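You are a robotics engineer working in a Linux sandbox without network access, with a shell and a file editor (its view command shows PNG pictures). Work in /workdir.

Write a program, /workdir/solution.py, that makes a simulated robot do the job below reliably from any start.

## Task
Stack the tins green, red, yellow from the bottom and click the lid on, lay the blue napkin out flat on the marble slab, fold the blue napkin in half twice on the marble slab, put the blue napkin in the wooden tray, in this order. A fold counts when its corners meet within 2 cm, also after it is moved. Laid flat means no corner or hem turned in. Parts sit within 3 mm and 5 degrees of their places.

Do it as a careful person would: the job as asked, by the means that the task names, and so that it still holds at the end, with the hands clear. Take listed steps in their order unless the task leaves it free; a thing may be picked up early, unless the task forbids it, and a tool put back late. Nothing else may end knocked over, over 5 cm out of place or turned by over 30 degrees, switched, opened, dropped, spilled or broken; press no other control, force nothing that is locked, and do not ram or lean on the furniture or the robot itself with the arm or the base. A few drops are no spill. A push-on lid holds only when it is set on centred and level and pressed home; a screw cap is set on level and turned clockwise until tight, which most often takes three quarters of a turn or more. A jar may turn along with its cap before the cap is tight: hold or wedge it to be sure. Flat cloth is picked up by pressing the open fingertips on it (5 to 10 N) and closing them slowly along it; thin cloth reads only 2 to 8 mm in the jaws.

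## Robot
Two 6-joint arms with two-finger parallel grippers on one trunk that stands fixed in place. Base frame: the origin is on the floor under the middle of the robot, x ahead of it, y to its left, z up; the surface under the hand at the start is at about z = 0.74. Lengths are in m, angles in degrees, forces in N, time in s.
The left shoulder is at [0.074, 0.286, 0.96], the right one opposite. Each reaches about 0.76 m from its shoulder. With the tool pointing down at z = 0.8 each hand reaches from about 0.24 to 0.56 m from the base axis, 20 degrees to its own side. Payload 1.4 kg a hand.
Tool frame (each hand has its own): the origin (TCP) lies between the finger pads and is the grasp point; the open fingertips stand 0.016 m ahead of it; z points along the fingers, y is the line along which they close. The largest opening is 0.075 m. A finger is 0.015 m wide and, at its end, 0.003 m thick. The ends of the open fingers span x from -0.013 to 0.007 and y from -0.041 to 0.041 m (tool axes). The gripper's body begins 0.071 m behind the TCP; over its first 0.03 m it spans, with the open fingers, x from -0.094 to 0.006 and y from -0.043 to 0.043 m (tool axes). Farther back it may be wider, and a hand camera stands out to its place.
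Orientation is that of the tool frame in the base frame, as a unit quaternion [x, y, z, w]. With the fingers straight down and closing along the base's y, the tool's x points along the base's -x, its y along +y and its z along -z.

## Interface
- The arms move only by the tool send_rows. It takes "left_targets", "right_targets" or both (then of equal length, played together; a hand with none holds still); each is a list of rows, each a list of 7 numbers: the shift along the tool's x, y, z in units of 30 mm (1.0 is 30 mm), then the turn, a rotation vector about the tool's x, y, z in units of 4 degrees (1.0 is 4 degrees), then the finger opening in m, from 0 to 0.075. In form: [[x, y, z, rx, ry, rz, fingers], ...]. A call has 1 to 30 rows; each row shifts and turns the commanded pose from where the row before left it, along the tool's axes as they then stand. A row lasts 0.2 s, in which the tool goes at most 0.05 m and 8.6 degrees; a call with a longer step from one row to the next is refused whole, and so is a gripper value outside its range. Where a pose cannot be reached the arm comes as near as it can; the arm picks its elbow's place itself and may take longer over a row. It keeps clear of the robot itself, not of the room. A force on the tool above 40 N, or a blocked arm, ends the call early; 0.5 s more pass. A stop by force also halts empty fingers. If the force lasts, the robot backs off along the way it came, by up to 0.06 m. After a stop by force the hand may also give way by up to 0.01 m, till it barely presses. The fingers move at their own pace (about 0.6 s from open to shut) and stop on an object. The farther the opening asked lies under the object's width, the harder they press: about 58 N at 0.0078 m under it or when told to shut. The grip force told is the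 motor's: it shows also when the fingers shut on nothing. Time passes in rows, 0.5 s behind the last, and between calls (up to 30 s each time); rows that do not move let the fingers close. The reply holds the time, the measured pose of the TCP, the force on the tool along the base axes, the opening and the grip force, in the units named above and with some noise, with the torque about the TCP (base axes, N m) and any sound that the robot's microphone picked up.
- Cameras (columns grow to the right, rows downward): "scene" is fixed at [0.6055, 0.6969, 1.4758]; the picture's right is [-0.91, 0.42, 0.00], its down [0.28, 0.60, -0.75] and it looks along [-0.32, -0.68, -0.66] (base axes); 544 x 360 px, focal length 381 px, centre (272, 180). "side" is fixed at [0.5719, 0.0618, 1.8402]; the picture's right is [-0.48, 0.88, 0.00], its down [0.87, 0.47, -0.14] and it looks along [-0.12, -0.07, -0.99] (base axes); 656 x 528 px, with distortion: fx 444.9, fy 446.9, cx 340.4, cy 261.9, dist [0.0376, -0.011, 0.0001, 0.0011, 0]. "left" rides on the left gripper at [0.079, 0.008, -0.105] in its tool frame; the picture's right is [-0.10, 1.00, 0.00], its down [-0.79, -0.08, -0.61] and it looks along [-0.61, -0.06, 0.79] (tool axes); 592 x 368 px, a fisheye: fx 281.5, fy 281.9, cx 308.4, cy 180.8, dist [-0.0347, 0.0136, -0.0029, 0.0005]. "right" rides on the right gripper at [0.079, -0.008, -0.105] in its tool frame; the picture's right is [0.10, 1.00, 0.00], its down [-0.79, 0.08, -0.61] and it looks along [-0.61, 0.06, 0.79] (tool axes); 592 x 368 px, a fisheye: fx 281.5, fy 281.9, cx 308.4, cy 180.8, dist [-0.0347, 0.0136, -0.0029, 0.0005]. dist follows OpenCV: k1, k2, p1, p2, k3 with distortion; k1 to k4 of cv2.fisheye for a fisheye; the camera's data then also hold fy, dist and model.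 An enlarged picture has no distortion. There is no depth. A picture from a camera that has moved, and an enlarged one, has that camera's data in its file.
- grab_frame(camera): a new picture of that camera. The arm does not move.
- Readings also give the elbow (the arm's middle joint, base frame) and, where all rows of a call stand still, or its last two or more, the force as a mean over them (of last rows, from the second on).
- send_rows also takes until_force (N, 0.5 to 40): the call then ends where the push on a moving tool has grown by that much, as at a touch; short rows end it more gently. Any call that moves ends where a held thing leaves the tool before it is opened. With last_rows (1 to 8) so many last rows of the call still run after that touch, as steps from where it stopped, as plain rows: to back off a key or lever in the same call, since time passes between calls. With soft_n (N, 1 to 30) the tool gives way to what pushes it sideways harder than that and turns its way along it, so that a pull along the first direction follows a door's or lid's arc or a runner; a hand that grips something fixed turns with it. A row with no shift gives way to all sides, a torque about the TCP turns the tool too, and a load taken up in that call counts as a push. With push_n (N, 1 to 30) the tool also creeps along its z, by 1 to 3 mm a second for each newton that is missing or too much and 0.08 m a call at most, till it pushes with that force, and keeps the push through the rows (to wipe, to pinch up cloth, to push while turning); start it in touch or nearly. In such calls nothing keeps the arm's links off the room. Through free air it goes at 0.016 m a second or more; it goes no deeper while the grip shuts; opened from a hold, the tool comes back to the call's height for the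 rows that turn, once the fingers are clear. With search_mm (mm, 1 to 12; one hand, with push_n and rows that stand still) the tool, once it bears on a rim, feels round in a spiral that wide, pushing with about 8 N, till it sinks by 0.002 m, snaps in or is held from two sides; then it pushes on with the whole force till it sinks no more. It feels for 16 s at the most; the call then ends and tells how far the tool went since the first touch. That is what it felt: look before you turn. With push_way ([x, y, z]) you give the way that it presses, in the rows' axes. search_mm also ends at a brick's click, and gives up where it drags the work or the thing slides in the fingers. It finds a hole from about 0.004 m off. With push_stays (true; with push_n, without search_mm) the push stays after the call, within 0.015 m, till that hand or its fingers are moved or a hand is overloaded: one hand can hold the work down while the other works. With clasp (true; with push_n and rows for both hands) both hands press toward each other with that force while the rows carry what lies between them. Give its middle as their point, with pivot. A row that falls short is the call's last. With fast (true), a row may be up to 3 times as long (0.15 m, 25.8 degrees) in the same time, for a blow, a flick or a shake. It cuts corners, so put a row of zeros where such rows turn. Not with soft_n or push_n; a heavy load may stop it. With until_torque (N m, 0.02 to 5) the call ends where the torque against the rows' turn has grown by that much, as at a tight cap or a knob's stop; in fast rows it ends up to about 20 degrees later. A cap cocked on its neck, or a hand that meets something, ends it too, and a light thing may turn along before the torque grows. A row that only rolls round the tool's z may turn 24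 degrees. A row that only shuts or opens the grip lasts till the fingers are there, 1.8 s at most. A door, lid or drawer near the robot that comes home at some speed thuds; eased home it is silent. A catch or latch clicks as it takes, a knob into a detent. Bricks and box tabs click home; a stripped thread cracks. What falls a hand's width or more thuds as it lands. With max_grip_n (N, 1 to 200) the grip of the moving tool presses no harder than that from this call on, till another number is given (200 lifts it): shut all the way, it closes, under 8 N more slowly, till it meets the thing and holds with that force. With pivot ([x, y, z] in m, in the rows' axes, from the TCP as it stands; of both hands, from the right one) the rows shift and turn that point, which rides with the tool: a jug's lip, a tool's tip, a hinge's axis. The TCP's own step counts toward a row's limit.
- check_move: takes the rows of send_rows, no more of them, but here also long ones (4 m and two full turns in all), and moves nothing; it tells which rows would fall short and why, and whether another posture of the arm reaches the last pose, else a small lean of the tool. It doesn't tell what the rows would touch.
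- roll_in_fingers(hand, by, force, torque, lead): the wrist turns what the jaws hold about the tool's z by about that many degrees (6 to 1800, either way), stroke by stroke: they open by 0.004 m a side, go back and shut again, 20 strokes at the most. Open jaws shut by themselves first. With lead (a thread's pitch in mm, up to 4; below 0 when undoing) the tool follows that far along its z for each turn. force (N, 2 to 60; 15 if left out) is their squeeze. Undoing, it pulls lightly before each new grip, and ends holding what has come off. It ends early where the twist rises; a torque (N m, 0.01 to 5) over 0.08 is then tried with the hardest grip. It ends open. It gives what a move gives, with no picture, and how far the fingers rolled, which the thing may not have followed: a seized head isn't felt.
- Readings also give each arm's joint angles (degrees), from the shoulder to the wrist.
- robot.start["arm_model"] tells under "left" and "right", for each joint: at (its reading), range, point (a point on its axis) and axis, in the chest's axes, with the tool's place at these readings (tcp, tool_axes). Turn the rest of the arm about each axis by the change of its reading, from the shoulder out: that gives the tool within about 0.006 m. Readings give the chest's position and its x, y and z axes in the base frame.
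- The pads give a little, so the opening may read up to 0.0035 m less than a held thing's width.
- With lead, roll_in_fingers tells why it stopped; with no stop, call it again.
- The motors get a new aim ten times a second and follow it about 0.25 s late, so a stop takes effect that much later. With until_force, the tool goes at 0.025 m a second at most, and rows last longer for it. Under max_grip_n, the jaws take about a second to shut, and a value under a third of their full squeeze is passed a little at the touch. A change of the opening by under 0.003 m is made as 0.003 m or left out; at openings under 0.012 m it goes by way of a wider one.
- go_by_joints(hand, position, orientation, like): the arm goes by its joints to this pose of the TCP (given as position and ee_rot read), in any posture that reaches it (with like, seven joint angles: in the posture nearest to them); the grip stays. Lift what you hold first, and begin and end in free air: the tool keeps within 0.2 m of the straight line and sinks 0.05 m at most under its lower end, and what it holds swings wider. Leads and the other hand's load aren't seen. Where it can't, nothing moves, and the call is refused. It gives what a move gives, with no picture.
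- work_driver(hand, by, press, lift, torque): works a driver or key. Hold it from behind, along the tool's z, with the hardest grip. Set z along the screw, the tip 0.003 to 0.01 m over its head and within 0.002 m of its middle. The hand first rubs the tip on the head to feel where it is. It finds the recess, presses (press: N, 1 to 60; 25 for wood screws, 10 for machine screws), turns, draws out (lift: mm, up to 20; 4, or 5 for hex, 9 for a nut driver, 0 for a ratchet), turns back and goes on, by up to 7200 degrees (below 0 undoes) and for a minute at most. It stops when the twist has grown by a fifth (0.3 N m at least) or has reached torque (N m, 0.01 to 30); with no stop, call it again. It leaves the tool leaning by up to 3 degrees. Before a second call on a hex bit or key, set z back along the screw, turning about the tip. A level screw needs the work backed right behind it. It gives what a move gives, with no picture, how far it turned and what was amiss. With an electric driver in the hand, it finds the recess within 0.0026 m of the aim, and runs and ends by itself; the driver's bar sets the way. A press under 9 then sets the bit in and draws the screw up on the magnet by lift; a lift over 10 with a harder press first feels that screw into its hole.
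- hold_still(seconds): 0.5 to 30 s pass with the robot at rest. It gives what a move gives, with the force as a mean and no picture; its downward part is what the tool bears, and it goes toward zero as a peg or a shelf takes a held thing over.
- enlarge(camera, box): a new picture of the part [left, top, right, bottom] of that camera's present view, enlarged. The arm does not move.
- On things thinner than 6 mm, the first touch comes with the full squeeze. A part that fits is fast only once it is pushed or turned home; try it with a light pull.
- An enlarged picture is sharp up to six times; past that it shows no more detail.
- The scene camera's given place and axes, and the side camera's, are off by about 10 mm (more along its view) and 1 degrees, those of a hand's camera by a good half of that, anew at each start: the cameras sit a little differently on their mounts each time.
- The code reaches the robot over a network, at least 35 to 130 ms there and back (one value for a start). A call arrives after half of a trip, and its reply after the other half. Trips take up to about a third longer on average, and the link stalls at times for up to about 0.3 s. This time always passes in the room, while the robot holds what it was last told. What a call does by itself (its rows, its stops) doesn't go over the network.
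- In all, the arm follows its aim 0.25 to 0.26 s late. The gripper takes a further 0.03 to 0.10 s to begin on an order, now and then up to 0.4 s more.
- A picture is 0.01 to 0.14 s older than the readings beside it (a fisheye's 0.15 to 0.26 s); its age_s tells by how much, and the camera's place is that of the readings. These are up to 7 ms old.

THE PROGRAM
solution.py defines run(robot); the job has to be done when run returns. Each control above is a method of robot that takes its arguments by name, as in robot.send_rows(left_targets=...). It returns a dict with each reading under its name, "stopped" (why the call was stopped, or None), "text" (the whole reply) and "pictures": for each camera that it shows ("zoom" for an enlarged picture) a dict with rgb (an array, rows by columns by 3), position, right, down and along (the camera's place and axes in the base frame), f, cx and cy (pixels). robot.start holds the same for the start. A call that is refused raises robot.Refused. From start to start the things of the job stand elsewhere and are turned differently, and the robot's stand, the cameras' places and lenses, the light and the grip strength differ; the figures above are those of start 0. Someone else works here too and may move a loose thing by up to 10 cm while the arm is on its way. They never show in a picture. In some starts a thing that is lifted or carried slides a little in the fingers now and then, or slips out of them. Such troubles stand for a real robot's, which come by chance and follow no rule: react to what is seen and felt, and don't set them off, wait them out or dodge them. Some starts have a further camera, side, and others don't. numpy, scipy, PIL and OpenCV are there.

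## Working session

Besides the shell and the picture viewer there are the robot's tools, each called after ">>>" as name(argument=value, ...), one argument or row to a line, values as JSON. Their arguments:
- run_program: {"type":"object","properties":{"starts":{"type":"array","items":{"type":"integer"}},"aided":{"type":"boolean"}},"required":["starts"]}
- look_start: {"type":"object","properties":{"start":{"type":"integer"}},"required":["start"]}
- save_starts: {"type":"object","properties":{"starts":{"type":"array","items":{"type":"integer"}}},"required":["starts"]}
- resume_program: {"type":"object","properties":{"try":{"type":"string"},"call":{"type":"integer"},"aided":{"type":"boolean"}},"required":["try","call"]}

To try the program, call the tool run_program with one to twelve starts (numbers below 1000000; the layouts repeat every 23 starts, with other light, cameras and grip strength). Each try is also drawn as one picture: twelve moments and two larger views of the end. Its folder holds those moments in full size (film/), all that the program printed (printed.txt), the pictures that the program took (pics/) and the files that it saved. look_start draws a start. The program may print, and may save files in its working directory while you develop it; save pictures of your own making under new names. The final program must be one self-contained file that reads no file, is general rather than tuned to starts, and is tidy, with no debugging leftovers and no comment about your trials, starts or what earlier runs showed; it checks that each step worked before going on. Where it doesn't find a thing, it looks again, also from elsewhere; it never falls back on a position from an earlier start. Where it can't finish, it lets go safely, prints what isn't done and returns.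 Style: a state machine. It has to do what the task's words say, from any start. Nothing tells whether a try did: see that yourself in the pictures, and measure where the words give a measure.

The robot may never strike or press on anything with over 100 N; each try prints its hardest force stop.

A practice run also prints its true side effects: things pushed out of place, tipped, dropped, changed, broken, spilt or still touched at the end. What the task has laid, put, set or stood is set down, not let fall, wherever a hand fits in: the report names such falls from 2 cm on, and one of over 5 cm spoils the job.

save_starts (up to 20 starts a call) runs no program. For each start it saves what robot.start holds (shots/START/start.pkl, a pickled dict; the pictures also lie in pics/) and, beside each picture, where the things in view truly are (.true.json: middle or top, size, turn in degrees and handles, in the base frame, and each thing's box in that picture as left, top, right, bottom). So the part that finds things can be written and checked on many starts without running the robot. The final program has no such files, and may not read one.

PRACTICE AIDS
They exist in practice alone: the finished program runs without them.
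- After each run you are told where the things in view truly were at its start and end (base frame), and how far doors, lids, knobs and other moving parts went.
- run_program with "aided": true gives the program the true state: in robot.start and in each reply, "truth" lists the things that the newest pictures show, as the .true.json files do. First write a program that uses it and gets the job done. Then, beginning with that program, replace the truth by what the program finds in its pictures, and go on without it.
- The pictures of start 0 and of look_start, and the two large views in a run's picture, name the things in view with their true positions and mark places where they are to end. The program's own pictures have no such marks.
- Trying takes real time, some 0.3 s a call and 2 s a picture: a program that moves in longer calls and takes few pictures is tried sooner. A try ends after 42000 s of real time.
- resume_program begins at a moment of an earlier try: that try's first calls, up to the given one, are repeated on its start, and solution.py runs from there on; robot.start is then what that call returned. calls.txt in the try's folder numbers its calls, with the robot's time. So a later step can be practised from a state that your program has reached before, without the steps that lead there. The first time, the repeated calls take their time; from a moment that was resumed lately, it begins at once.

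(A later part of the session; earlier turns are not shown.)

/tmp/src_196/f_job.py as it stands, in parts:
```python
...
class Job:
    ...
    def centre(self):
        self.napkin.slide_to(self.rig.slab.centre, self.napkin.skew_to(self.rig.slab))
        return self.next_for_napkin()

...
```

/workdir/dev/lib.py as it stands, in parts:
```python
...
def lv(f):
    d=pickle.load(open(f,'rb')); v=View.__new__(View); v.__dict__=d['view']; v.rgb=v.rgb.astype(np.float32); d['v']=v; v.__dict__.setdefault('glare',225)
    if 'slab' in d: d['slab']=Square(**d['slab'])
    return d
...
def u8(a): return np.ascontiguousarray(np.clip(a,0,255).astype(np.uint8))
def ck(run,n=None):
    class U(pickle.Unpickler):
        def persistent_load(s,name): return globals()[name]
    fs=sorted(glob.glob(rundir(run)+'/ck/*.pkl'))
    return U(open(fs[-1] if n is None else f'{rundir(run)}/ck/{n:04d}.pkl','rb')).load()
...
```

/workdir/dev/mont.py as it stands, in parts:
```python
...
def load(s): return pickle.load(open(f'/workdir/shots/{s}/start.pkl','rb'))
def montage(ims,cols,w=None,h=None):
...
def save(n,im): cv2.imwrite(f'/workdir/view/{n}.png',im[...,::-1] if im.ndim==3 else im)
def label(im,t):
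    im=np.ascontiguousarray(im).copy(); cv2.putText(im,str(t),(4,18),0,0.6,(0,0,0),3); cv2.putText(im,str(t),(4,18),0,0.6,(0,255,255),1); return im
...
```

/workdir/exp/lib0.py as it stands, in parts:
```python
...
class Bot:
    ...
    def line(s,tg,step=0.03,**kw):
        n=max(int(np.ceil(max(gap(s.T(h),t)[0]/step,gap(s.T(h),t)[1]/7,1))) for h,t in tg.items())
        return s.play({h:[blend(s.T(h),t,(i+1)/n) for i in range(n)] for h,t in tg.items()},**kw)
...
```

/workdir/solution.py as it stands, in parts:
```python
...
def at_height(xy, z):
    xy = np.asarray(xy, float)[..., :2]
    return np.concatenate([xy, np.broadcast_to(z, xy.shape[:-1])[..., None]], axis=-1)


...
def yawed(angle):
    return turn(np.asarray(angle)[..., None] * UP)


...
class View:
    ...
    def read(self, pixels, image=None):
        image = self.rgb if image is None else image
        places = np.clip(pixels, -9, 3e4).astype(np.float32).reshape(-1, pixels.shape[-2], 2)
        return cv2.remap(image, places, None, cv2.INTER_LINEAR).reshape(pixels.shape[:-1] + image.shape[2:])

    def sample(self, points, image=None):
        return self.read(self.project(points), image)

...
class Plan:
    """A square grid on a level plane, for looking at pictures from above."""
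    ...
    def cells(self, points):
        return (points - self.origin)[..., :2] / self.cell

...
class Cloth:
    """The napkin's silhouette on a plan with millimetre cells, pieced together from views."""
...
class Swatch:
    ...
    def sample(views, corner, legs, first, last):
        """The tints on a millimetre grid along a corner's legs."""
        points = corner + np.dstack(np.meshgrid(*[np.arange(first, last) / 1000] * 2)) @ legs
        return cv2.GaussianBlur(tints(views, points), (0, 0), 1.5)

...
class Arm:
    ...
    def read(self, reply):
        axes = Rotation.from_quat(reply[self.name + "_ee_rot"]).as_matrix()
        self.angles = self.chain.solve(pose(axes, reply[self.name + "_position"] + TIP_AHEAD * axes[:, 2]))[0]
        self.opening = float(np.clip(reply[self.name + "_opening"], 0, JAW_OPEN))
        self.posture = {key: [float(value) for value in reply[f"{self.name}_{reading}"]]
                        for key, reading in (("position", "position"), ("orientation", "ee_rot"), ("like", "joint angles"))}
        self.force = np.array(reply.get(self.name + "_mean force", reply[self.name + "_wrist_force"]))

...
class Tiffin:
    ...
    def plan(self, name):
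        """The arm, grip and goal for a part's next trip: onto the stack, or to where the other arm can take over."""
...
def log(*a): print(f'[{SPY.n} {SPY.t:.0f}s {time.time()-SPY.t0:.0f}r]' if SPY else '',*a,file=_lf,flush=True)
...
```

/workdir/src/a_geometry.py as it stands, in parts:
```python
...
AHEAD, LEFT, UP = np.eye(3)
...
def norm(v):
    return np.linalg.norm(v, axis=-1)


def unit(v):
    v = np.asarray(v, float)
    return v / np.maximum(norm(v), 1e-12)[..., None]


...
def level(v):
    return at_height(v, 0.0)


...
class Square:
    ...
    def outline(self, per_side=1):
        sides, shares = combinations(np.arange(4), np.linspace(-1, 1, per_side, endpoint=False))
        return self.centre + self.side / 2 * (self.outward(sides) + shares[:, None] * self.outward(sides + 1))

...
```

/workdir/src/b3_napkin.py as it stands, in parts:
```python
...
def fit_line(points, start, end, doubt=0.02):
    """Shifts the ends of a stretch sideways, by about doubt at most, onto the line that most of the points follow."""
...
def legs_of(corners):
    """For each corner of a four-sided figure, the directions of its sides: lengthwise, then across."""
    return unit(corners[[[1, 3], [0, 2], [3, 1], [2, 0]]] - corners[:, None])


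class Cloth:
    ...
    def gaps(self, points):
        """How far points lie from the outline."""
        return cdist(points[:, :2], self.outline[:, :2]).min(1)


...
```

```bash
cd /workdir && for r in 111 119 155; do for d in runs/${r}_*; do awk -v d=${d:5} '/STATE -> fold_twice/{f=1;s=d;next} f&&/drawn|shut|SETBACK/{x=$0; sub(/^\[[^]]*\] */,"",x); gsub(/, \[[^)]*\)/,"",x); s=s" "substr(x,1,60)} f&&/STATE/{f=0;g=1;p=s} g&&/SPREAD fold_twice/{x=$0; sub(/.*fold_twice /,"",x); sub(/\[\[.*/,"",x); print p, x; g=0}' $d/log.txt; done; done | cut -c1-170; cat exp/mid.py | head -60; diff <(sed -n '/DEV HOOKS/,$p' runs/188_*/solution.py) <(sed -n '/DEV HOOKS/,$p' runs/196_*/solution.py) | grep '^<' | cut -c1-260 | tail -22
```

```text
111_start21 drawn [('left', 24.7] SETBACK fold_twice Setback('the cloth did not come up betwee [10, 21] 
111_start21 drawn [('right', 3.0] [9, 10, 4, 18, 8, 12] 
111_start28 drawn [('left', 25.1] SETBACK fold_twice Setback('the cloth did not come up betwee [24, 10] 
111_start28 drawn [('left', 3.5] [28, 29, 12, 2, 17, 17] 
111_start34 drawn [('left', 24.8] SETBACK fold_twice Setback('the cloth did not come up betwee [13, 16] 
111_start34 drawn [('left', 24.8] SETBACK fold_twice Setback('the cloth did not come up betwee [12, 16] 
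111_start34 drawn [('left', 24.6] SETBACK fold_twice Setback('the cloth did not come up betwee [14, 16] 
111_start41 drawn [('left', 3.0] [14, 25, 22, 13, 8, 6] 
119_start1 drawn [('right', 4.3] [11, 16, 7, 9, 13, 20] 
119_start27 drawn [('left', 24.8] SETBACK fold_twice Setback('the cloth did not come up betwee [21, 15] 
119_start27 drawn [('left', 25.2] SETBACK fold_twice Setback('the cloth did not come up betwee [20, 11] 
119_start27 drawn [('left', 5.3] [5, 7, 37, 4, 36, 40] 
119_start3 drawn [('left', 24.6] SETBACK fold_twice Setback('the cloth did not come up betwee [19, 7] 
119_start3 drawn [('left', 25.4] SETBACK fold_twice Setback('the cloth did not come up betwee [22, 14] 
119_start3 drawn [('left', 24.6] SETBACK fold_twice Setback('the cloth did not come up betwee [22, 17] 
119_start3 drawn [('left', 24.6] SETBACK fold_twice Setback('the cloth did not come up betwee [22, 11] 
119_start3 drawn [('left', 25.0] SETBACK fold_twice Setback('the cloth did not come up betwee [22, 26] 
119_start3 drawn [('left', 24.6] SETBACK fold_twice Setback('the cloth did not come up betwee [22, 14] 
119_start3 drawn [('left', 25.4] SETBACK fold_twice Setback('the cloth did not come up betwee [22, 14] 
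119_start3 drawn [('left', 25.0] SETBACK fold_twice Setback('the cloth did not come up betwee [22, 26] 
119_start3 drawn [('left', 3.5] SETBACK fold_twice Setback('the napkin is not in sight') ['f [81] 
119_start6 drawn [('left', 24.8] SETBACK fold_twice Setback('the cloth did not come up betwee [12, 7] 
119_start6 drawn [('left', 25.3] SETBACK fold_twice Setback('the cloth did not come up betwee [11, 6] 
119_start6 drawn [('left', 2.7] [11, 12, 19, 15, 21, 9] 
155_start46 shut [2.3] drawn [('left', 2.3] [15, 11, 49, 5, 52, 53] 
155_start48 shut [2.0] drawn [('left', 2.0] [99, 83, 33, 69, 83, 50] 
155_start50 shut [2.6] drawn [('left', 2.6] [25, 33, 21, 14, 7, 21] 
155_start50 shut [7.4] drawn [('left', 7.4] [135, 123, 36, 115, 142] 
155_start55 shut [2.7] drawn [('left', 2.7] [14, 12, 28, 12, 19, 17] 
155_start55 shut [2.0] drawn [('left', 2.0] [12, 40, 24, 29, 16, 31] 
155_start55 shut [3.1] drawn [('left', 3.1] [12, 45, 32, 38, 26, 22] 
155_start56 shut [3.1] drawn [('left', 3.1] [28, 54, 38, 35, 21, 16] 
155_start57 shut [3.0] drawn [('left', 3.0] [54, 30, 18, 49, 50, 34] 
def scoop(self, arm, edge, inward, depth=0.022):
    rig, gape = self.rig, 0.03
    under = hand_pose(at_height(edge + depth * inward, rig.table), bearing(inward) - np.pi / 2, np.radians(62), bearing(inward)) @ pose(np.eye(3), gape / 2 * LEFT)
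    ready = shifted(under, 0.003 * UP - 0.04 * inward)
    rig.rest(rig.other(arm))
    rig.travel(arm, shifted(ready, 0.05 * UP), gape)
    rig.follow({arm: [shifted(ready, 0.01 * UP), ready]}, 0.015)
    rig.settle({arm: ready}, 0.0012, 3)
    rig.follow({arm: [shifted(ready, -0.009 * UP), shifted(under, -0.006 * UP)]}, 0.006)
    log('NOTE under', mm(rig.slab.beyond(edge)), mm(arm.tip - under[:3, 3]), arm.force, arm.solve(np.array([ready,under]))[1]); close_up(rig, arm)
    self.holders.append(arm)
    rig.send({arm: [arm.solve(shifted(under, 0.006 * UP))[0]] * 5}, {arm: gape * np.array([1, 1, 0.7, 0.4, 0])})
    log('NOTE in hand', arm.opening, mm(arm.tip - edge)); close_up(rig, arm)
ClothHands.scoop=scoop
def slide_out(self):
    slab, corners, turns = self.rig.slab, self.cloth.corners, int(not self.lies_lengthwise())
    twist = slab.yaw - bearing(corners[turns + 1] - corners[turns])
    goal = slab.centre + np.array([np.clip(0.41 - slab.centre[0], -0.06, 0.03), slab.side / 2 + 0.026]) @ slab.outward([0, 3])
    self.slide_to(goal - yawed(twist) @ level(corners[turns:turns+2].mean(0) - corners.mean(0)), twist)
Napkin.slide_out=slide_out
def take(n,kind):
    rig,h=n.rig,n.hands; c=at_height(n.cloth.corners,rig.slab.centre[2]); hem,crease=c[:2].mean(0),c[2:].mean(0); across=unit(crease-hem); on=np.cross(across,UP)
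    if not h.holders: h.scoop(rig.right,hem,across); checkpoint(JOB[0])
    if kind=='ridge': h.gather({rig.left:Bite.astride(crease-0.012*across,on,0.042)},7)
    elif kind=='edge': h.pinch({rig.left:Bite(crease,-across,20.0,0.021,np.radians(3))})
    return across,on
def lay(n,across,on,way,lean,drag=0.03,low=0.016):
    rig,h=n.rig,n.hands; arms=list(h.holders); mid=np.mean([a.tip for a in arms],0); sides={a:level(a.tip-mid) for a in arms}
    place=rig.slab.centre+[np.clip(0.41-rig.slab.centre[0],-0.08,0.08),-0.04,0]; end=place+0.075*way+low*UP
    top=at_height(end-(0.15+drag)*way,place[2]+0.165)
    rise=np.array([at_height(0.6*mid+0.4*top,top[2]-0.01),top]); descent=drape(top-0.02*UP,end,1.1)
    h.carry({a:[a.tip+0.05*UP,*rise+s] for a,s in sides.items()}); fixed('scene',top-0.08*UP,0.13,'hang'); relc(rig,'hang'); checkpoint(JOB[0])
    log('NOTE route',*[desc(a.pose) for a in arms])
    h.carry({a:descent+s for a,s in sides.items()},0.0,lean); fixed('scene',place,0.12,'down'); relc(rig,'down')
    log('NOTE route',*[desc(a.pose) for a in arms])
    h.release(sides)
    for a in arms: rig.rest(a)
    fixed('scene',place,0.12,'end'); relc(rig,'end')
def take2(n,dh=0.028,dc=0.021,diph=5,dipc=3,off=0.0):
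    rig,h=n.rig,n.hands; c=at_height(n.cloth.corners,rig.slab.centre[2]); hem,crease=c[:2].mean(0),c[2:].mean(0); across=unit(crease-hem); on=np.cross(across,UP)
    h.pinch({rig.right:Bite(hem+off*on,across,20.0,dh,np.radians(diph)),rig.left:Bite(crease+off*on,-across,20.0,dc,np.radians(dipc))})
    for a in rig.arms: close_up(rig,a,0.07)
    return across,on
def take3(n,up=0.04,ih=0.02,ic=0.016,wh=0.042,wc=0.042,fh=7,fc=7):
    rig,h=n.rig,n.hands; c=at_height(n.cloth.corners,rig.slab.centre[2]); hem,crease=c[:2].mean(0),c[2:].mean(0); across=unit(crease-hem); on=np.cross(across,UP); L,R=rig.arms
    bites={L:Bite.astride(crease-ic*across,on,wc),R:Bite.astride(hem+ih*across,on,wh)}
    if not h.holders:
        p=h.plan_pinches(bites)[0][L]; bites[L].later=lambda poses,yaws:norm(poses[:,:3,:3]-p[:3,:3]).sum(-1)*10
        h.gather({L:bites[L]},fc); close_up(rig,L,0.08); checkpoint(JOB[0]); log('CK')
    rig.go(L,shifted(L.pose,up*UP-(0.138-np.sqrt(0.138**2-up**2))*across),0.01); fixed('scene',c.mean(0),0.13,'tent'); relc(rig,'tent')
    try: h.gather({R:bites[R]},fh)
    finally: close_up(rig,R,0.08)
    return across,on
<     h.release(sides)
<     for a in arms: rig.rest(a)
<     fixed('scene',place,0.12,'end'); relc(rig,'end')
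< def take2(n,dh=0.028,dc=0.021,diph=5,dipc=3,off=0.0):
<     rig,h=n.rig,n.hands; c=at_height(n.cloth.corners,rig.slab.centre[2]); hem,crease=c[:2].mean(0),c[2:].mean(0); across=unit(crease-hem); on=np.cross(across,UP)
<     h.pinch({rig.right:Bite(hem+off*on,across,20.0,dh,np.radians(diph)),rig.left:Bite(crease+off*on,-across,20.0,dc,np.radians(dipc))})
<     for a in rig.arms: close_up(rig,a,0.07)
<     return across,on
< def take3(n,up=0.04,ih=0.02,ic=0.016,wh=0.042,wc=0.042,fh=7,fc=7):
<     rig,h=n.rig,n.hands; c=at_height(n.cloth.corners,rig.slab.centre[2]); hem,crease=c[:2].mean(0),c[2:].mean(0); across=unit(crease-hem); on=np.cross(across,UP); L,R=rig.arms
<     bites={L:Bite.astride(crease-ic*across,on,wc),R:Bite.astride(hem+ih*across,on,wh)}
<     if not h.holders:
<         p=h.plan_pinches(bites)[0][L]; bites[L].later=lambda poses,yaws:norm(poses[:,:3,:3]-p[:3,:3]).sum(-1)*10
<         h.gather({L:bites[L]},fc); close_up(rig,L,0.08); checkpoint(JOB[0]); log('CK')
<     rig.go(L,shifted(L.pose,up*UP-(0.138-np.sqrt(0.138**2-up**2))*across),0.01); fixed('scene',c.mean(0),0.13,'tent'); relc(rig,'tent')
<     try: h.gather({R:bites[R]},fh)
<     finally: close_up(rig,R,0.08)
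<     return across,on
< moment('187_start15',362)
< def f(job,rig,n):
<     JOB[0]=job
<     a,on=take3(n); checkpoint(job); log('CK'); lay(n,a,on,-on,0.6)
```

```bash
cd /workdir && for r in 182 183 190 192 193 196 198; do echo "== $r"; grep -h -A1 -E "^ *(hands|h)\.turn_over|ST[0-9A-Z]* *=" runs/${r}_*/solution.py | grep -o "\[\[.*\|^ *\[-.*" | cut -c1-200; grep -h "lower\|SPREAD fold_twice\|SHAPE fold_twice" runs/${r}_*/log.txt | cut -c1-200; done; cd dev; cat > t_low.py <<'E'
from lib import *
import re
mm=lambda x:(np.array(x)*1e3).round().astype(int).tolist()
ims=[]
for dd in sorted(glob.glob(f'/workdir/runs/{sys.argv[1]}*')):
  for k in re.findall(r'\[(\d+) [^\]]*\] NOTE lower',open(dd+'/log.txt').read()):
    d=lv(f'{dd}/v/{int(k):04d}.pkl'); v=d['v']; sl=d['slab']; T=d['truth']
    tc=sl.centre+(np.array(T['blue napkin']['own_corners'])-T['marble slab']['top'])@yawed(sl.yaw).T
    low=tc[np.argsort(tc[:,2])[:2]]; c=Cloth(Plan(at_height(low[0]+[0.0,0.06,0],sl.centre[2]),0.13,0.001),[v])
    im=u8(v.sample(c.plan.points))
    P=lambda p:tuple((c.plan.cells(p)).astype(int).tolist())
    for p in c.outline: im[P(p)[::-1]]=(255,0,0)
    for p in low: cv2.circle(im,P(p),2,(0,255,0),-1)
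    ims.append(label(im[:,30:190].transpose(1,0,2)[::-1,::-1],dd[-2:]+'@'+k))
save('v',montage(ims,5,364,224))
E
python3 t_low.py 221
```

```text
== 182
[373 536s 211r] NOTE lower [-6, -79, 0] [[-2, -3, 1], [-7, 2, 1]] [-11.  81.] -6.0
[380 542s 238r] SPREAD fold_twice [7, 10] [[471, 317, 1], [476, 312, 1], [481, 152, 4], [472, 148, 1]] top 36
== 183
[373 525s 181r] NOTE lower [-28, -116, 0] [[-8, 3, 1], [-12, 8, 1]] [-11.  80.] -6.0
[379 530s 213r] SPREAD fold_twice [6, 56, 55, 53, 52, 6] [[404, 291, 1], [408, 287, 1], [404, 241, 26], [399, 241, 23]] top 26
== 190
[[-0.18, 0.04, 50], [-0.19, 0.09, 60], [-0.19, 0.13, 70], [-0.19, 0.17, 80], [-0.15, 0.155, 90], [-0.12, 0.135, 100], [-0.09, 0.11, 110]])
[[-0.06, 0.08, 120], [-0.04, 0.055, 120], [-0.02, 0.032, 120], [0, PP['z'], 120]])
[382 538s 123r] NOTE lower [3, -1, 0] [[-3, -1, 1], [1, 4, 1]] [179.  89.]
[395 559s 162r]   SHAPE fold_twice -> line_up sides [154, 159, 158, 164] cg [3, 8, 9, 2] eg 6 true [6, 24, 204, 208] [21, 209] 0.25
[396 559s 163r] SPREAD fold_twice [6, 21, 24] [[463, 133, 1], [459, 128, 1], [467, 142, 19], [323, 286, 14]] top 32
== 192
[[-0.18, 0.04, 50], [-0.19, 0.09, 60], [-0.19, 0.13, 70], [-0.19, 0.17, 80], [-0.15, 0.155, 90], [-0.12, 0.135, 100], [-0.09, 0.11, 110]])
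[[-0.06, 0.08, 120], [-0.04, 0.055, 120], [-0.02, 0.032, 120], [0, PP['z'], 120]])
[426 618s 89r] NOTE lower [-29, -7, 0] [[40, 10, 1], [44, 15, 1]] [167.  77.]
[439 638s 128r]   SHAPE fold_twice -> line_up sides [160, 158, 154, 161] cg [5, 11, 4, 2] eg 6 true [6, 28, 25, 28] [24, 27] 0.25
[440 638s 129r] SPREAD fold_twice [6, 24, 28, 28, 27, 25] [[475, 176, 1], [472, 171, 1], [478, 193, 18], [458, 178, 23]] top 26
== 193
[[-0.18, 0.04, 50], [-0.19, 0.09, 60], [-0.19, 0.13, 70], [-0.19, 0.17, 80]])
[[-0.15, 0.155, 90], [-0.12, 0.135, 100], [-0.09, 0.11, 110], [-0.06, 0.08, 120], [-0.04, 0.055, 120], [-0.02, 0.032, 120], [0, PP['z'], 120]])
[429 619s 74r] NOTE lower [14, 21, 0] [[-2, 3, 1], [2, 9, 1]] [-177.   93.]
[442 642s 115r]   SHAPE fold_twice -> line_up sides [159, 158, 156, 158] cg [4, 2, 8, 1] eg 2 true [5, 8, 12, 9] [8, 8] 0.26
[443 642s 115r] SPREAD fold_twice [5, 8, 9, 8, 8, 12] [[489, 202, 1], [487, 197, 1], [495, 197, 2], [485, 199, 8]] top 18
== 196
[[-0.18, 0.04, 50], [-0.19, 0.09, 60], [-0.19, 0.13, 70], [-0.19, 0.175, 80],
[[-0.06, 0.08, 120], [-0.04, 0.05, 120], [-0.022, 0.028, 120], [-0.008, PP['z'], 120]])
[429 623s 85r] NOTE lower [11, 15, 0] [[0, 5, 1], [4, 11, 1]] [-175.   95.]
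[442 642s 120r]   SHAPE fold_twice -> line_up sides [157, 166, 153, 157] cg [4, 1, 11, 1] eg 4 true [4, 8, 8, 9] [10, 7] 0.26
[443 642s 121r] SPREAD fold_twice [4, 10, 9, 8, 7, 8] [[476, 192, 1], [474, 188, 1], [479, 182, 1], [475, 185, 7]] top 18
== 198
[[-0.18, 0.04, 50], [-0.19, 0.09, 60], [-0.19, 0.13, 70], [-0.19, 0.175, 80],
[[-0.06, 0.08, 120], [-0.04, 0.05, 120], [-0.022, 0.028, 120], [-0.008, PP['z'], 120]])
[[-0.18, 0.04, 50], [-0.19, 0.09, 60], [-0.19, 0.13, 70], [-0.19, 0.175, 80],
[[-0.06, 0.08, 120], [-0.04, 0.05, 120], [-0.014-back, 0.028, 120], [-back, z, 120]])
[330 451s 72r] NOTE lower [[-3, 6, 0], [3, 307, 0]]
```

View /workdir/view/v.png

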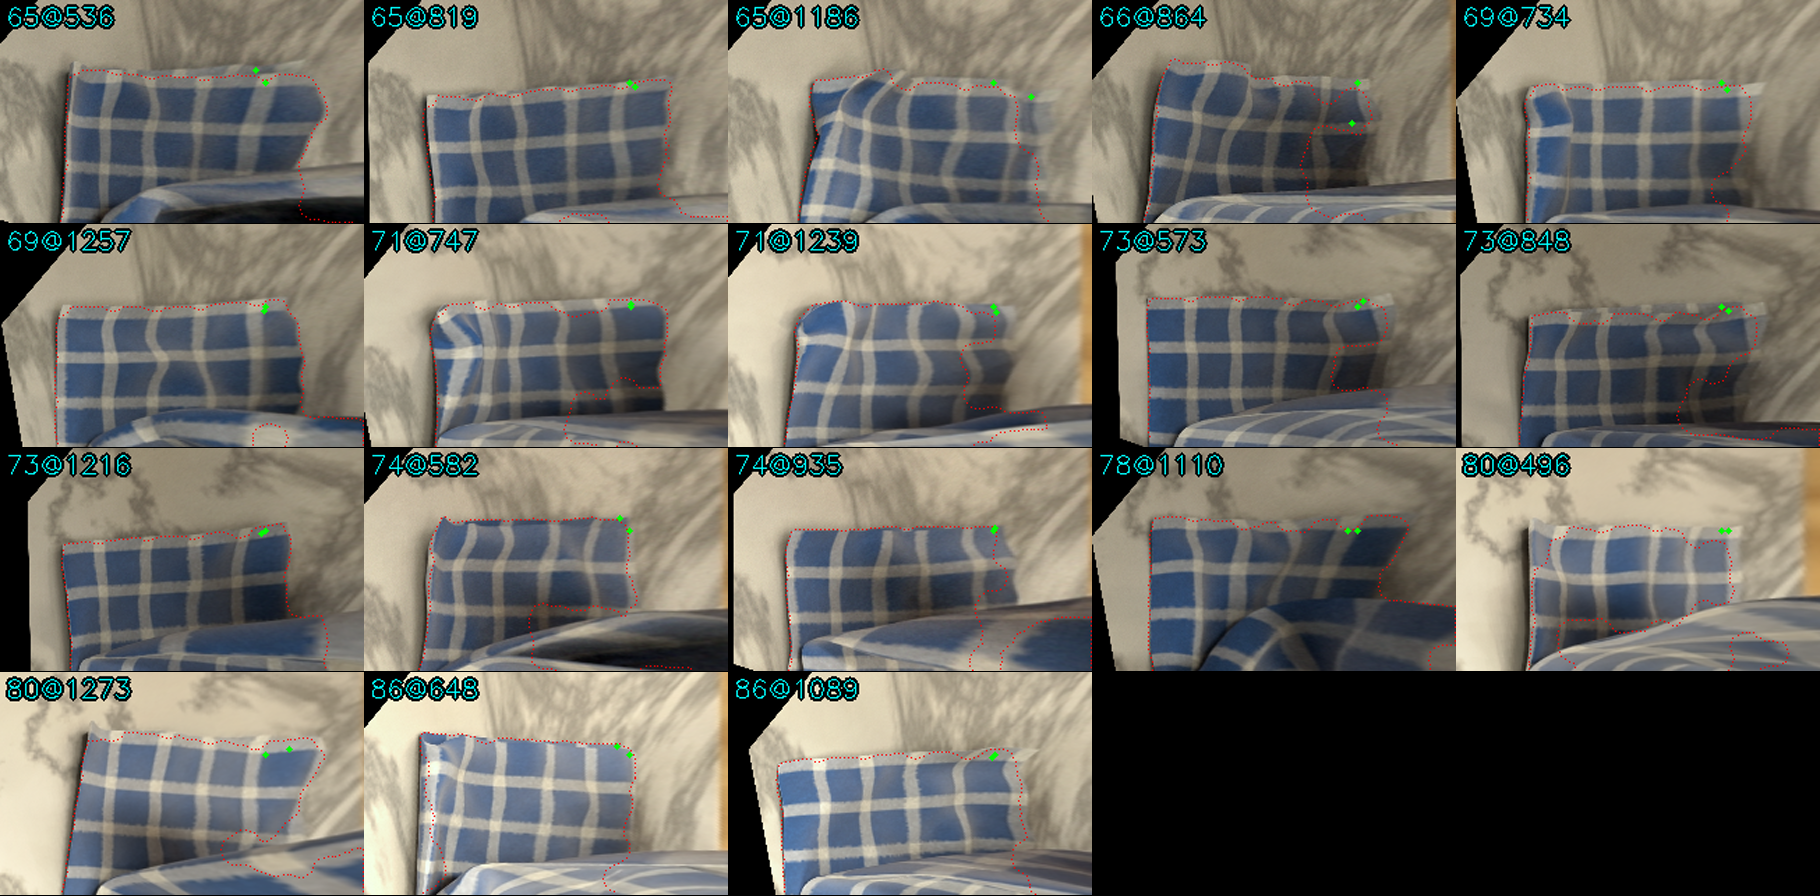

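```bash
cd /workdir/dev; cat > t_low2.py <<'E'
from lib import *
import re
mm=lambda x:(np.array(x)*1e3).round().astype(int).tolist()
for dd in sum([sorted(glob.glob(f'/workdir/runs/{a}*')) for a in sys.argv[1:]],[]):
  for k in re.findall(r'\[(\d+) [^\]]*\] NOTE lower',open(dd+'/log.txt').read()):
    d=lv(f'{dd}/v/{int(k):04d}.pkl'); v=d['v']; sl=d['slab']; T=d['truth']
    tc=sl.centre+(np.array(T['blue napkin']['own_corners'])-T['marble slab']['top'])@yawed(sl.yaw).T
    goal=np.r_[max(0.46,sl.centre[0]),sl.centre[1]-0.125,sl.centre[2]]; o=np.argsort(tc[:,2])
    low=tc[o[:2]]; cloth=Cloth(Plan(goal+[0.06,0.08,0],0.14,0.001),[v])
    front = cloth.outline[:, 0] > cloth.outline[:, 0].max() - 0.04
    corner = max(cloth.outline[front], key=lambda point: point @ (AHEAD + LEFT))
    start, end = fit_line(cloth.outline[front & (cloth.inward[:, 0] < -0.8)], corner- 0.12 * LEFT, corner )
    legs = unit([np.cross(UP, end - start), end - start]); back, lw = legs @ (cloth.outline - start).T
    e=start+(lw[back<0.035].max()-0.148)*legs[1]
    f=min(f for f in glob.glob(dd+'/n/*.pkl') if int(f[-8:-4])>int(k)); N=pickle.load(open(f,'rb')); ol=N['outline']; fin=N['true']
    y0=fin[o[:2],1].mean(); cx=[ol[np.abs(ol[:,1]-y0-dy)<0.01,0].min() for dy in(0.025,0.12)]
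    h=d['hand']; y=h[:3,1]*np.sign(h[0,1])
    print(dd[-2:],k,'slab',mm(sl.centre[:2]),'err',mm(low.mean(0)-e)[:2],'low',mm(low.mean(0)-goal)[:2],'moved',mm((fin[o[:2]]-low).mean(0))[:2],'crease',mm(cx-goal[0]),'top',mm(tc[o[2:]].mean(0)-goal),'L',mm(h[:3,3]-goal),'ang',round(90-np.degrees(np.arctan2(y[2],y[0]))))
E
python3 t_low2.py 196 219 220 221
```

```text
15 429 slab [411, 292] err [1, 3] low [13, 23] moved [3, 2] crease [-138, -144] top [-68, 5, 112] L [-70, 133, 98] ang 101
53 701 slab [461, 293] err [1, -2] low [7, 26] moved [2, -1] crease [-146, -142] top [-67, 15, 112] L [-69, 137, 99] ang 101
53 676 slab [461, 293] err [1, -1] low [10, 29] moved [0, -3] crease [-143, -147] top [-69, 15, 109] L [-66, 138, 100] ang 101
65 536 slab [458, 42] err [1, 9] low [0, 24] moved [4, -2] crease [-149, -141] top [-101, 85, 64] L [-72, 141, 99] ang 102
65 819 slab [458, 42] err [0, -5] low [2, 26] moved [5, -1] crease [-146, -147] top [-72, 11, 103] L [-73, 140, 99] ang 102
65 1186 slab [458, 42] err [1, 3] low [2, 3] moved [5, 0] crease [-152, -140] top [-73, 11, 98] L [-72, 143, 100] ang 102
66 864 slab [510, -11] err [-5, 9] low [-15, 9] moved [5, -2] crease [-142, -132] top [-72, 3, 110] L [-73, 138, 101] ang 115
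69 734 slab [461, -60] err [1, 6] low [3, 19] moved [9, 4] crease [-145, -149] top [-75, 3, 102] L [-71, 132, 101] ang 114
69 1257 slab [461, -60] err [-3, -3] low [4, 16] moved [2, -2] crease [-140, -141] top [-73, 2, 110] L [-71, 126, 101] ang 114
71 747 slab [411, -5] err [-2, 4] low [-5, 15] moved [5, 1] crease [-147, -151] top [-67, 6, 112] L [-71, 138, 101] ang 114
71 1239 slab [411, -5] err [-2, 5] low [-4, 2] moved [6, 0] crease [-131, -140] top [-69, 6, 112] L [-72, 131, 103] ang 114
73 573 slab [361, 137] err [-1, -5] low [-6, 24] moved [-6, -5] crease [-143, -134] top [-71, 13, 111] L [-71, 125, 99] ang 102
73 848 slab [361, 137] err [3, 5] low [3, 13] moved [0, -3] crease [-141, -141] top [-69, 2, 111] L [-71, 131, 101] ang 101
73 1216 slab [361, 137] err [-2, 2] low [2, 29] moved [4, -3] crease [-127, -130] top [-70, 12, 105] L [-71, 124, 99] ang 102
74 582 slab [409, 198] err [-4, 9] low [1, 11] moved [2, -6] crease [-143, -132] top [-90, 81, 70] L [-71, 137, 100] ang 101
74 935 slab [409, 198] err [-2, -2] low [-9, 9] moved [5, 0] crease [-138, -142] top [-69, 11, 115] L [-68, 134, 101] ang 102
78 1110 slab [359, -64] err [-3, 3] low [-4, 20] moved [7, -5] crease [-146, -123] top [-67, 7, 110] L [-71, 137, 103] ang 115
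80 496 slab [362, 231] err [7, 13] low [4, -3] moved [10, 2] crease [-136, -150] top [-71, 6, 115] L [-67, 138, 98] ang 101
80 1273 slab [362, 231] err [-7, 7] low [1, 3] moved [5, 0] crease [-142, -133] top [-70, 7, 115] L [-68, 138, 101] ang 101
86 648 slab [511, -113] err [-4, 3] low [2, 10] moved [2, -5] crease [-132, -119] top [-69, 8, 107] L [-72, 131, 100] ang 115
86 1089 slab [511, -113] err [-3, -8] low [-9, 37] moved [10, 2] crease [-142, -157] top [-69, 4, 109] L [-71, 129, 103] ang 115
```

```bash
cd /workdir/dev; cat > t_tip.py <<'E'
from lib import *
import re
mm=lambda x:(np.array(x)*1e3).round().astype(int).tolist()
out=[]
for dd in sum([sorted(glob.glob(f'/workdir/runs/{a}*')) for a in sys.argv[1:]],[]):
  for k in re.findall(r'\[(\d+) [^\]]*\] NOTE flat',open(dd+'/log.txt').read()):
    job,T=ck(os.path.basename(dd),int(k)); c=job.napkin.cloth; N=pickle.load(open(f'{dd}/n/{int(k):04d}.pkl','rb')); im=cv2.imdecode(N['im'],1); co=c.corners; tc=N['true'][cdist(co,N['true']).argmin(1)]
    for i in range(4):
        L=legs_of(co)[i]; g=np.arange(-12,38,0.34)/1000; P=co[i]+np.dstack(np.meshgrid(g,g))@L
        p=cv2.remap(im,c.plan.cells(P).astype(np.float32),None,cv2.INTER_CUBIC); inv=np.linalg.pinv(L)
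        X=lambda q:tuple(((level(q-co[i])@inv*1e3+12)/0.34).astype(int).tolist())
        for q in c.outline: cv2.circle(p,X(q),1,(255,0,0),-1)
        cv2.circle(p,X(tc[i]),3,(0,255,0),-1); e=norm(level(tc[i]-co[i]))
        cv2.putText(p,f'{dd[-2:]}@{k}.{i} e{mm(e)} z{mm(tc[i,2]-job.rig.slab.centre[2])} g{mm(c.gaps(co[i:i+1]))[0]}',(1,143),0,0.37,(255,255,0),1)
        out.append((e,p))
out.sort(key=lambda o:-o[0]); save('v',montage([o[1] for o in out[:60]],12))
E
python3 t_tip.py 221; grep -h "drawn" ../runs/221_start76/log.txt | sed -E 's/, \[[^)]*\)//g; s/ [0-9]+s [0-9]+r//' | head -14 | tr '\n' ' '
```

```text
[307]   drawn [('right', 2.2] [323]   drawn [('left', 2.6] [350]   drawn [('left', 2.2, ('right', 2.4] [416]   drawn [('left', 1.0, ('right', 1.6] [445]   drawn [('right', 2.6] [465]   drawn [('left', 1.6] [493]   drawn [('left', 1.8, ('right', 1.8] [520]   drawn [('left', 2.2, ('right', 2.1] [654]   drawn [('right', 2.0] [669]   drawn [('left', 3.2] [696]   drawn [('left', 2.0, ('right', 1.8] [862]   drawn [('left', 1.8, ('right', 2.2] [995]   drawn [('right', 2.2] [1010]   drawn [('left', 2.2] 
```

View /workdir/view/v.png

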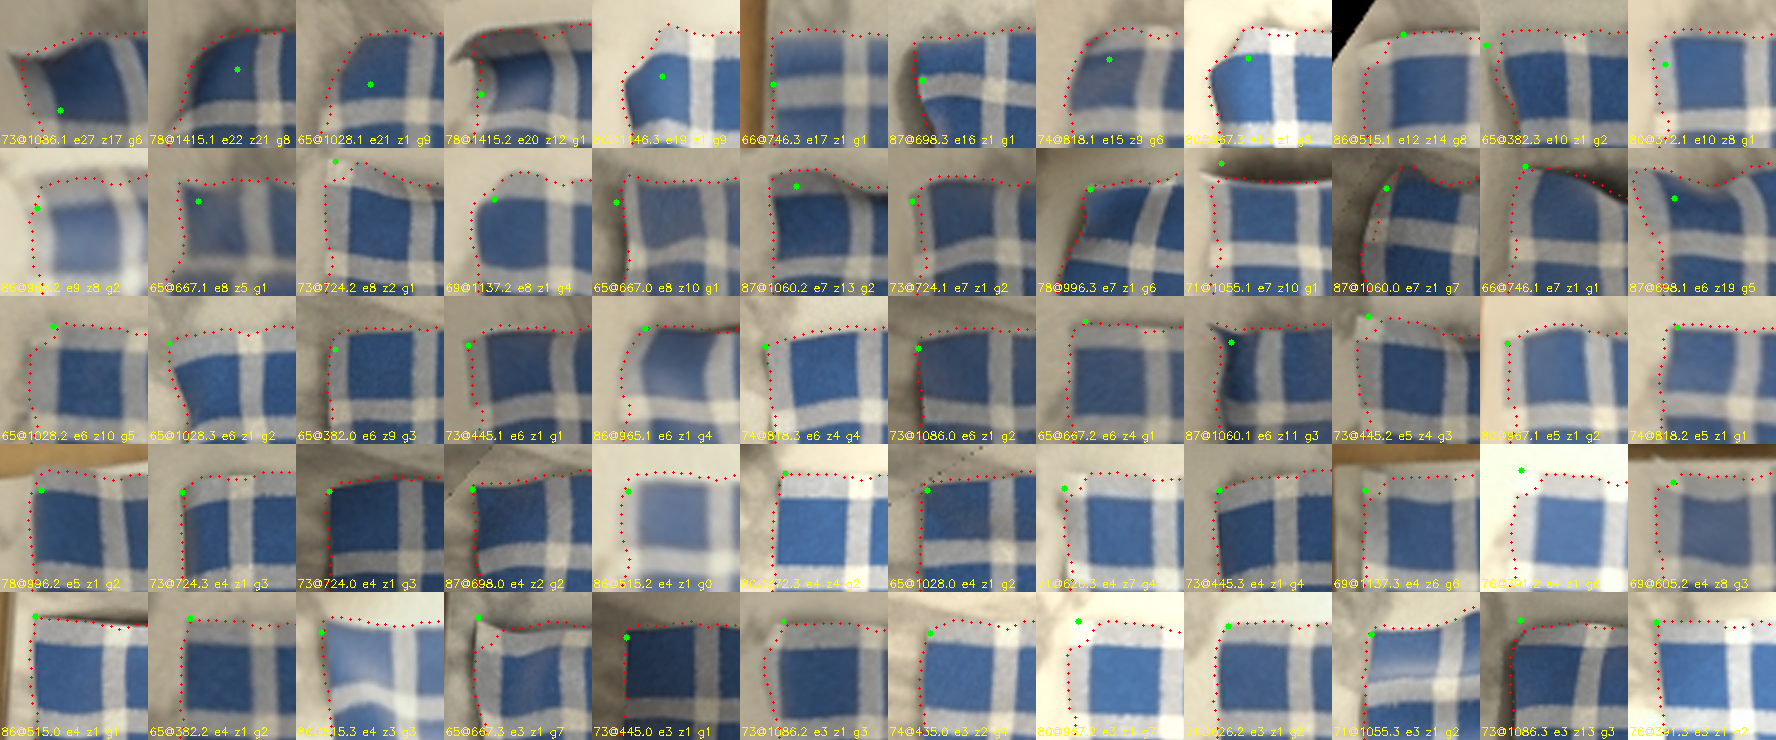

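```bash
cd /workdir/dev; cat > f4.py <<'E'
from lib import *
# usage: f4.py RUN lo hi : draw_out + stretch pairs
rows=[]
def pic(f,hx,hy):
    d=pickle.load(open(f,'rb')); im=cv2.imdecode(d['im'],1).copy(); o=d['centre'][:2]-0.3; P=lambda p:tuple(((p[:2]-o)*1e3).astype(int).tolist())
    for i,p in enumerate(d['true']): cv2.circle(im,P(p),6,[(255,0,0),(0,255,0),(255,255,0),(255,0,255)][i],-1)
    for e,w in d['bites']: cv2.line(im,P(e-0.02*w),P(e+0.028*w),(0,0,0),4)
    c=((d['c'][:2]-o)*1e3).astype(int); return np.pad(im,((hy,hy),(hx,hx),(0,0)))[c[1]:c[1]+2*hy,c[0]:c[0]+2*hx].transpose(1,0,2)[::-1,::-1]
for dd in sorted(glob.glob(f'/workdir/runs/{sys.argv[1]}*')):
    fs=sorted(glob.glob(dd+'/n/*.pkl')); who=[pickle.load(open(f,'rb'))['who'] for f in fs]+['']
    for i in range(1,len(fs)):
        if who[i]=='stretch' and who[i-1]=='draw_out': rows.append((dd[-2:]+'@'+fs[i][-8:-4],who[i+1]=='lay_flat',fs[i-1],fs[i]))
rows=[r for r in rows if r[1]==(sys.argv[4]=='ok')]; print(len(rows))
save('v',montage([label(cv2.resize(np.r_[pic(a,110,210),pic(b,180,210)],None,fx=0.52,fy=0.52,interpolation=cv2.INTER_AREA),t) for t,ok,a,b in rows[int(sys.argv[2]):int(sys.argv[3])]],8))
E
python3 f4.py 221 0 40 bad
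```

```text
37
```

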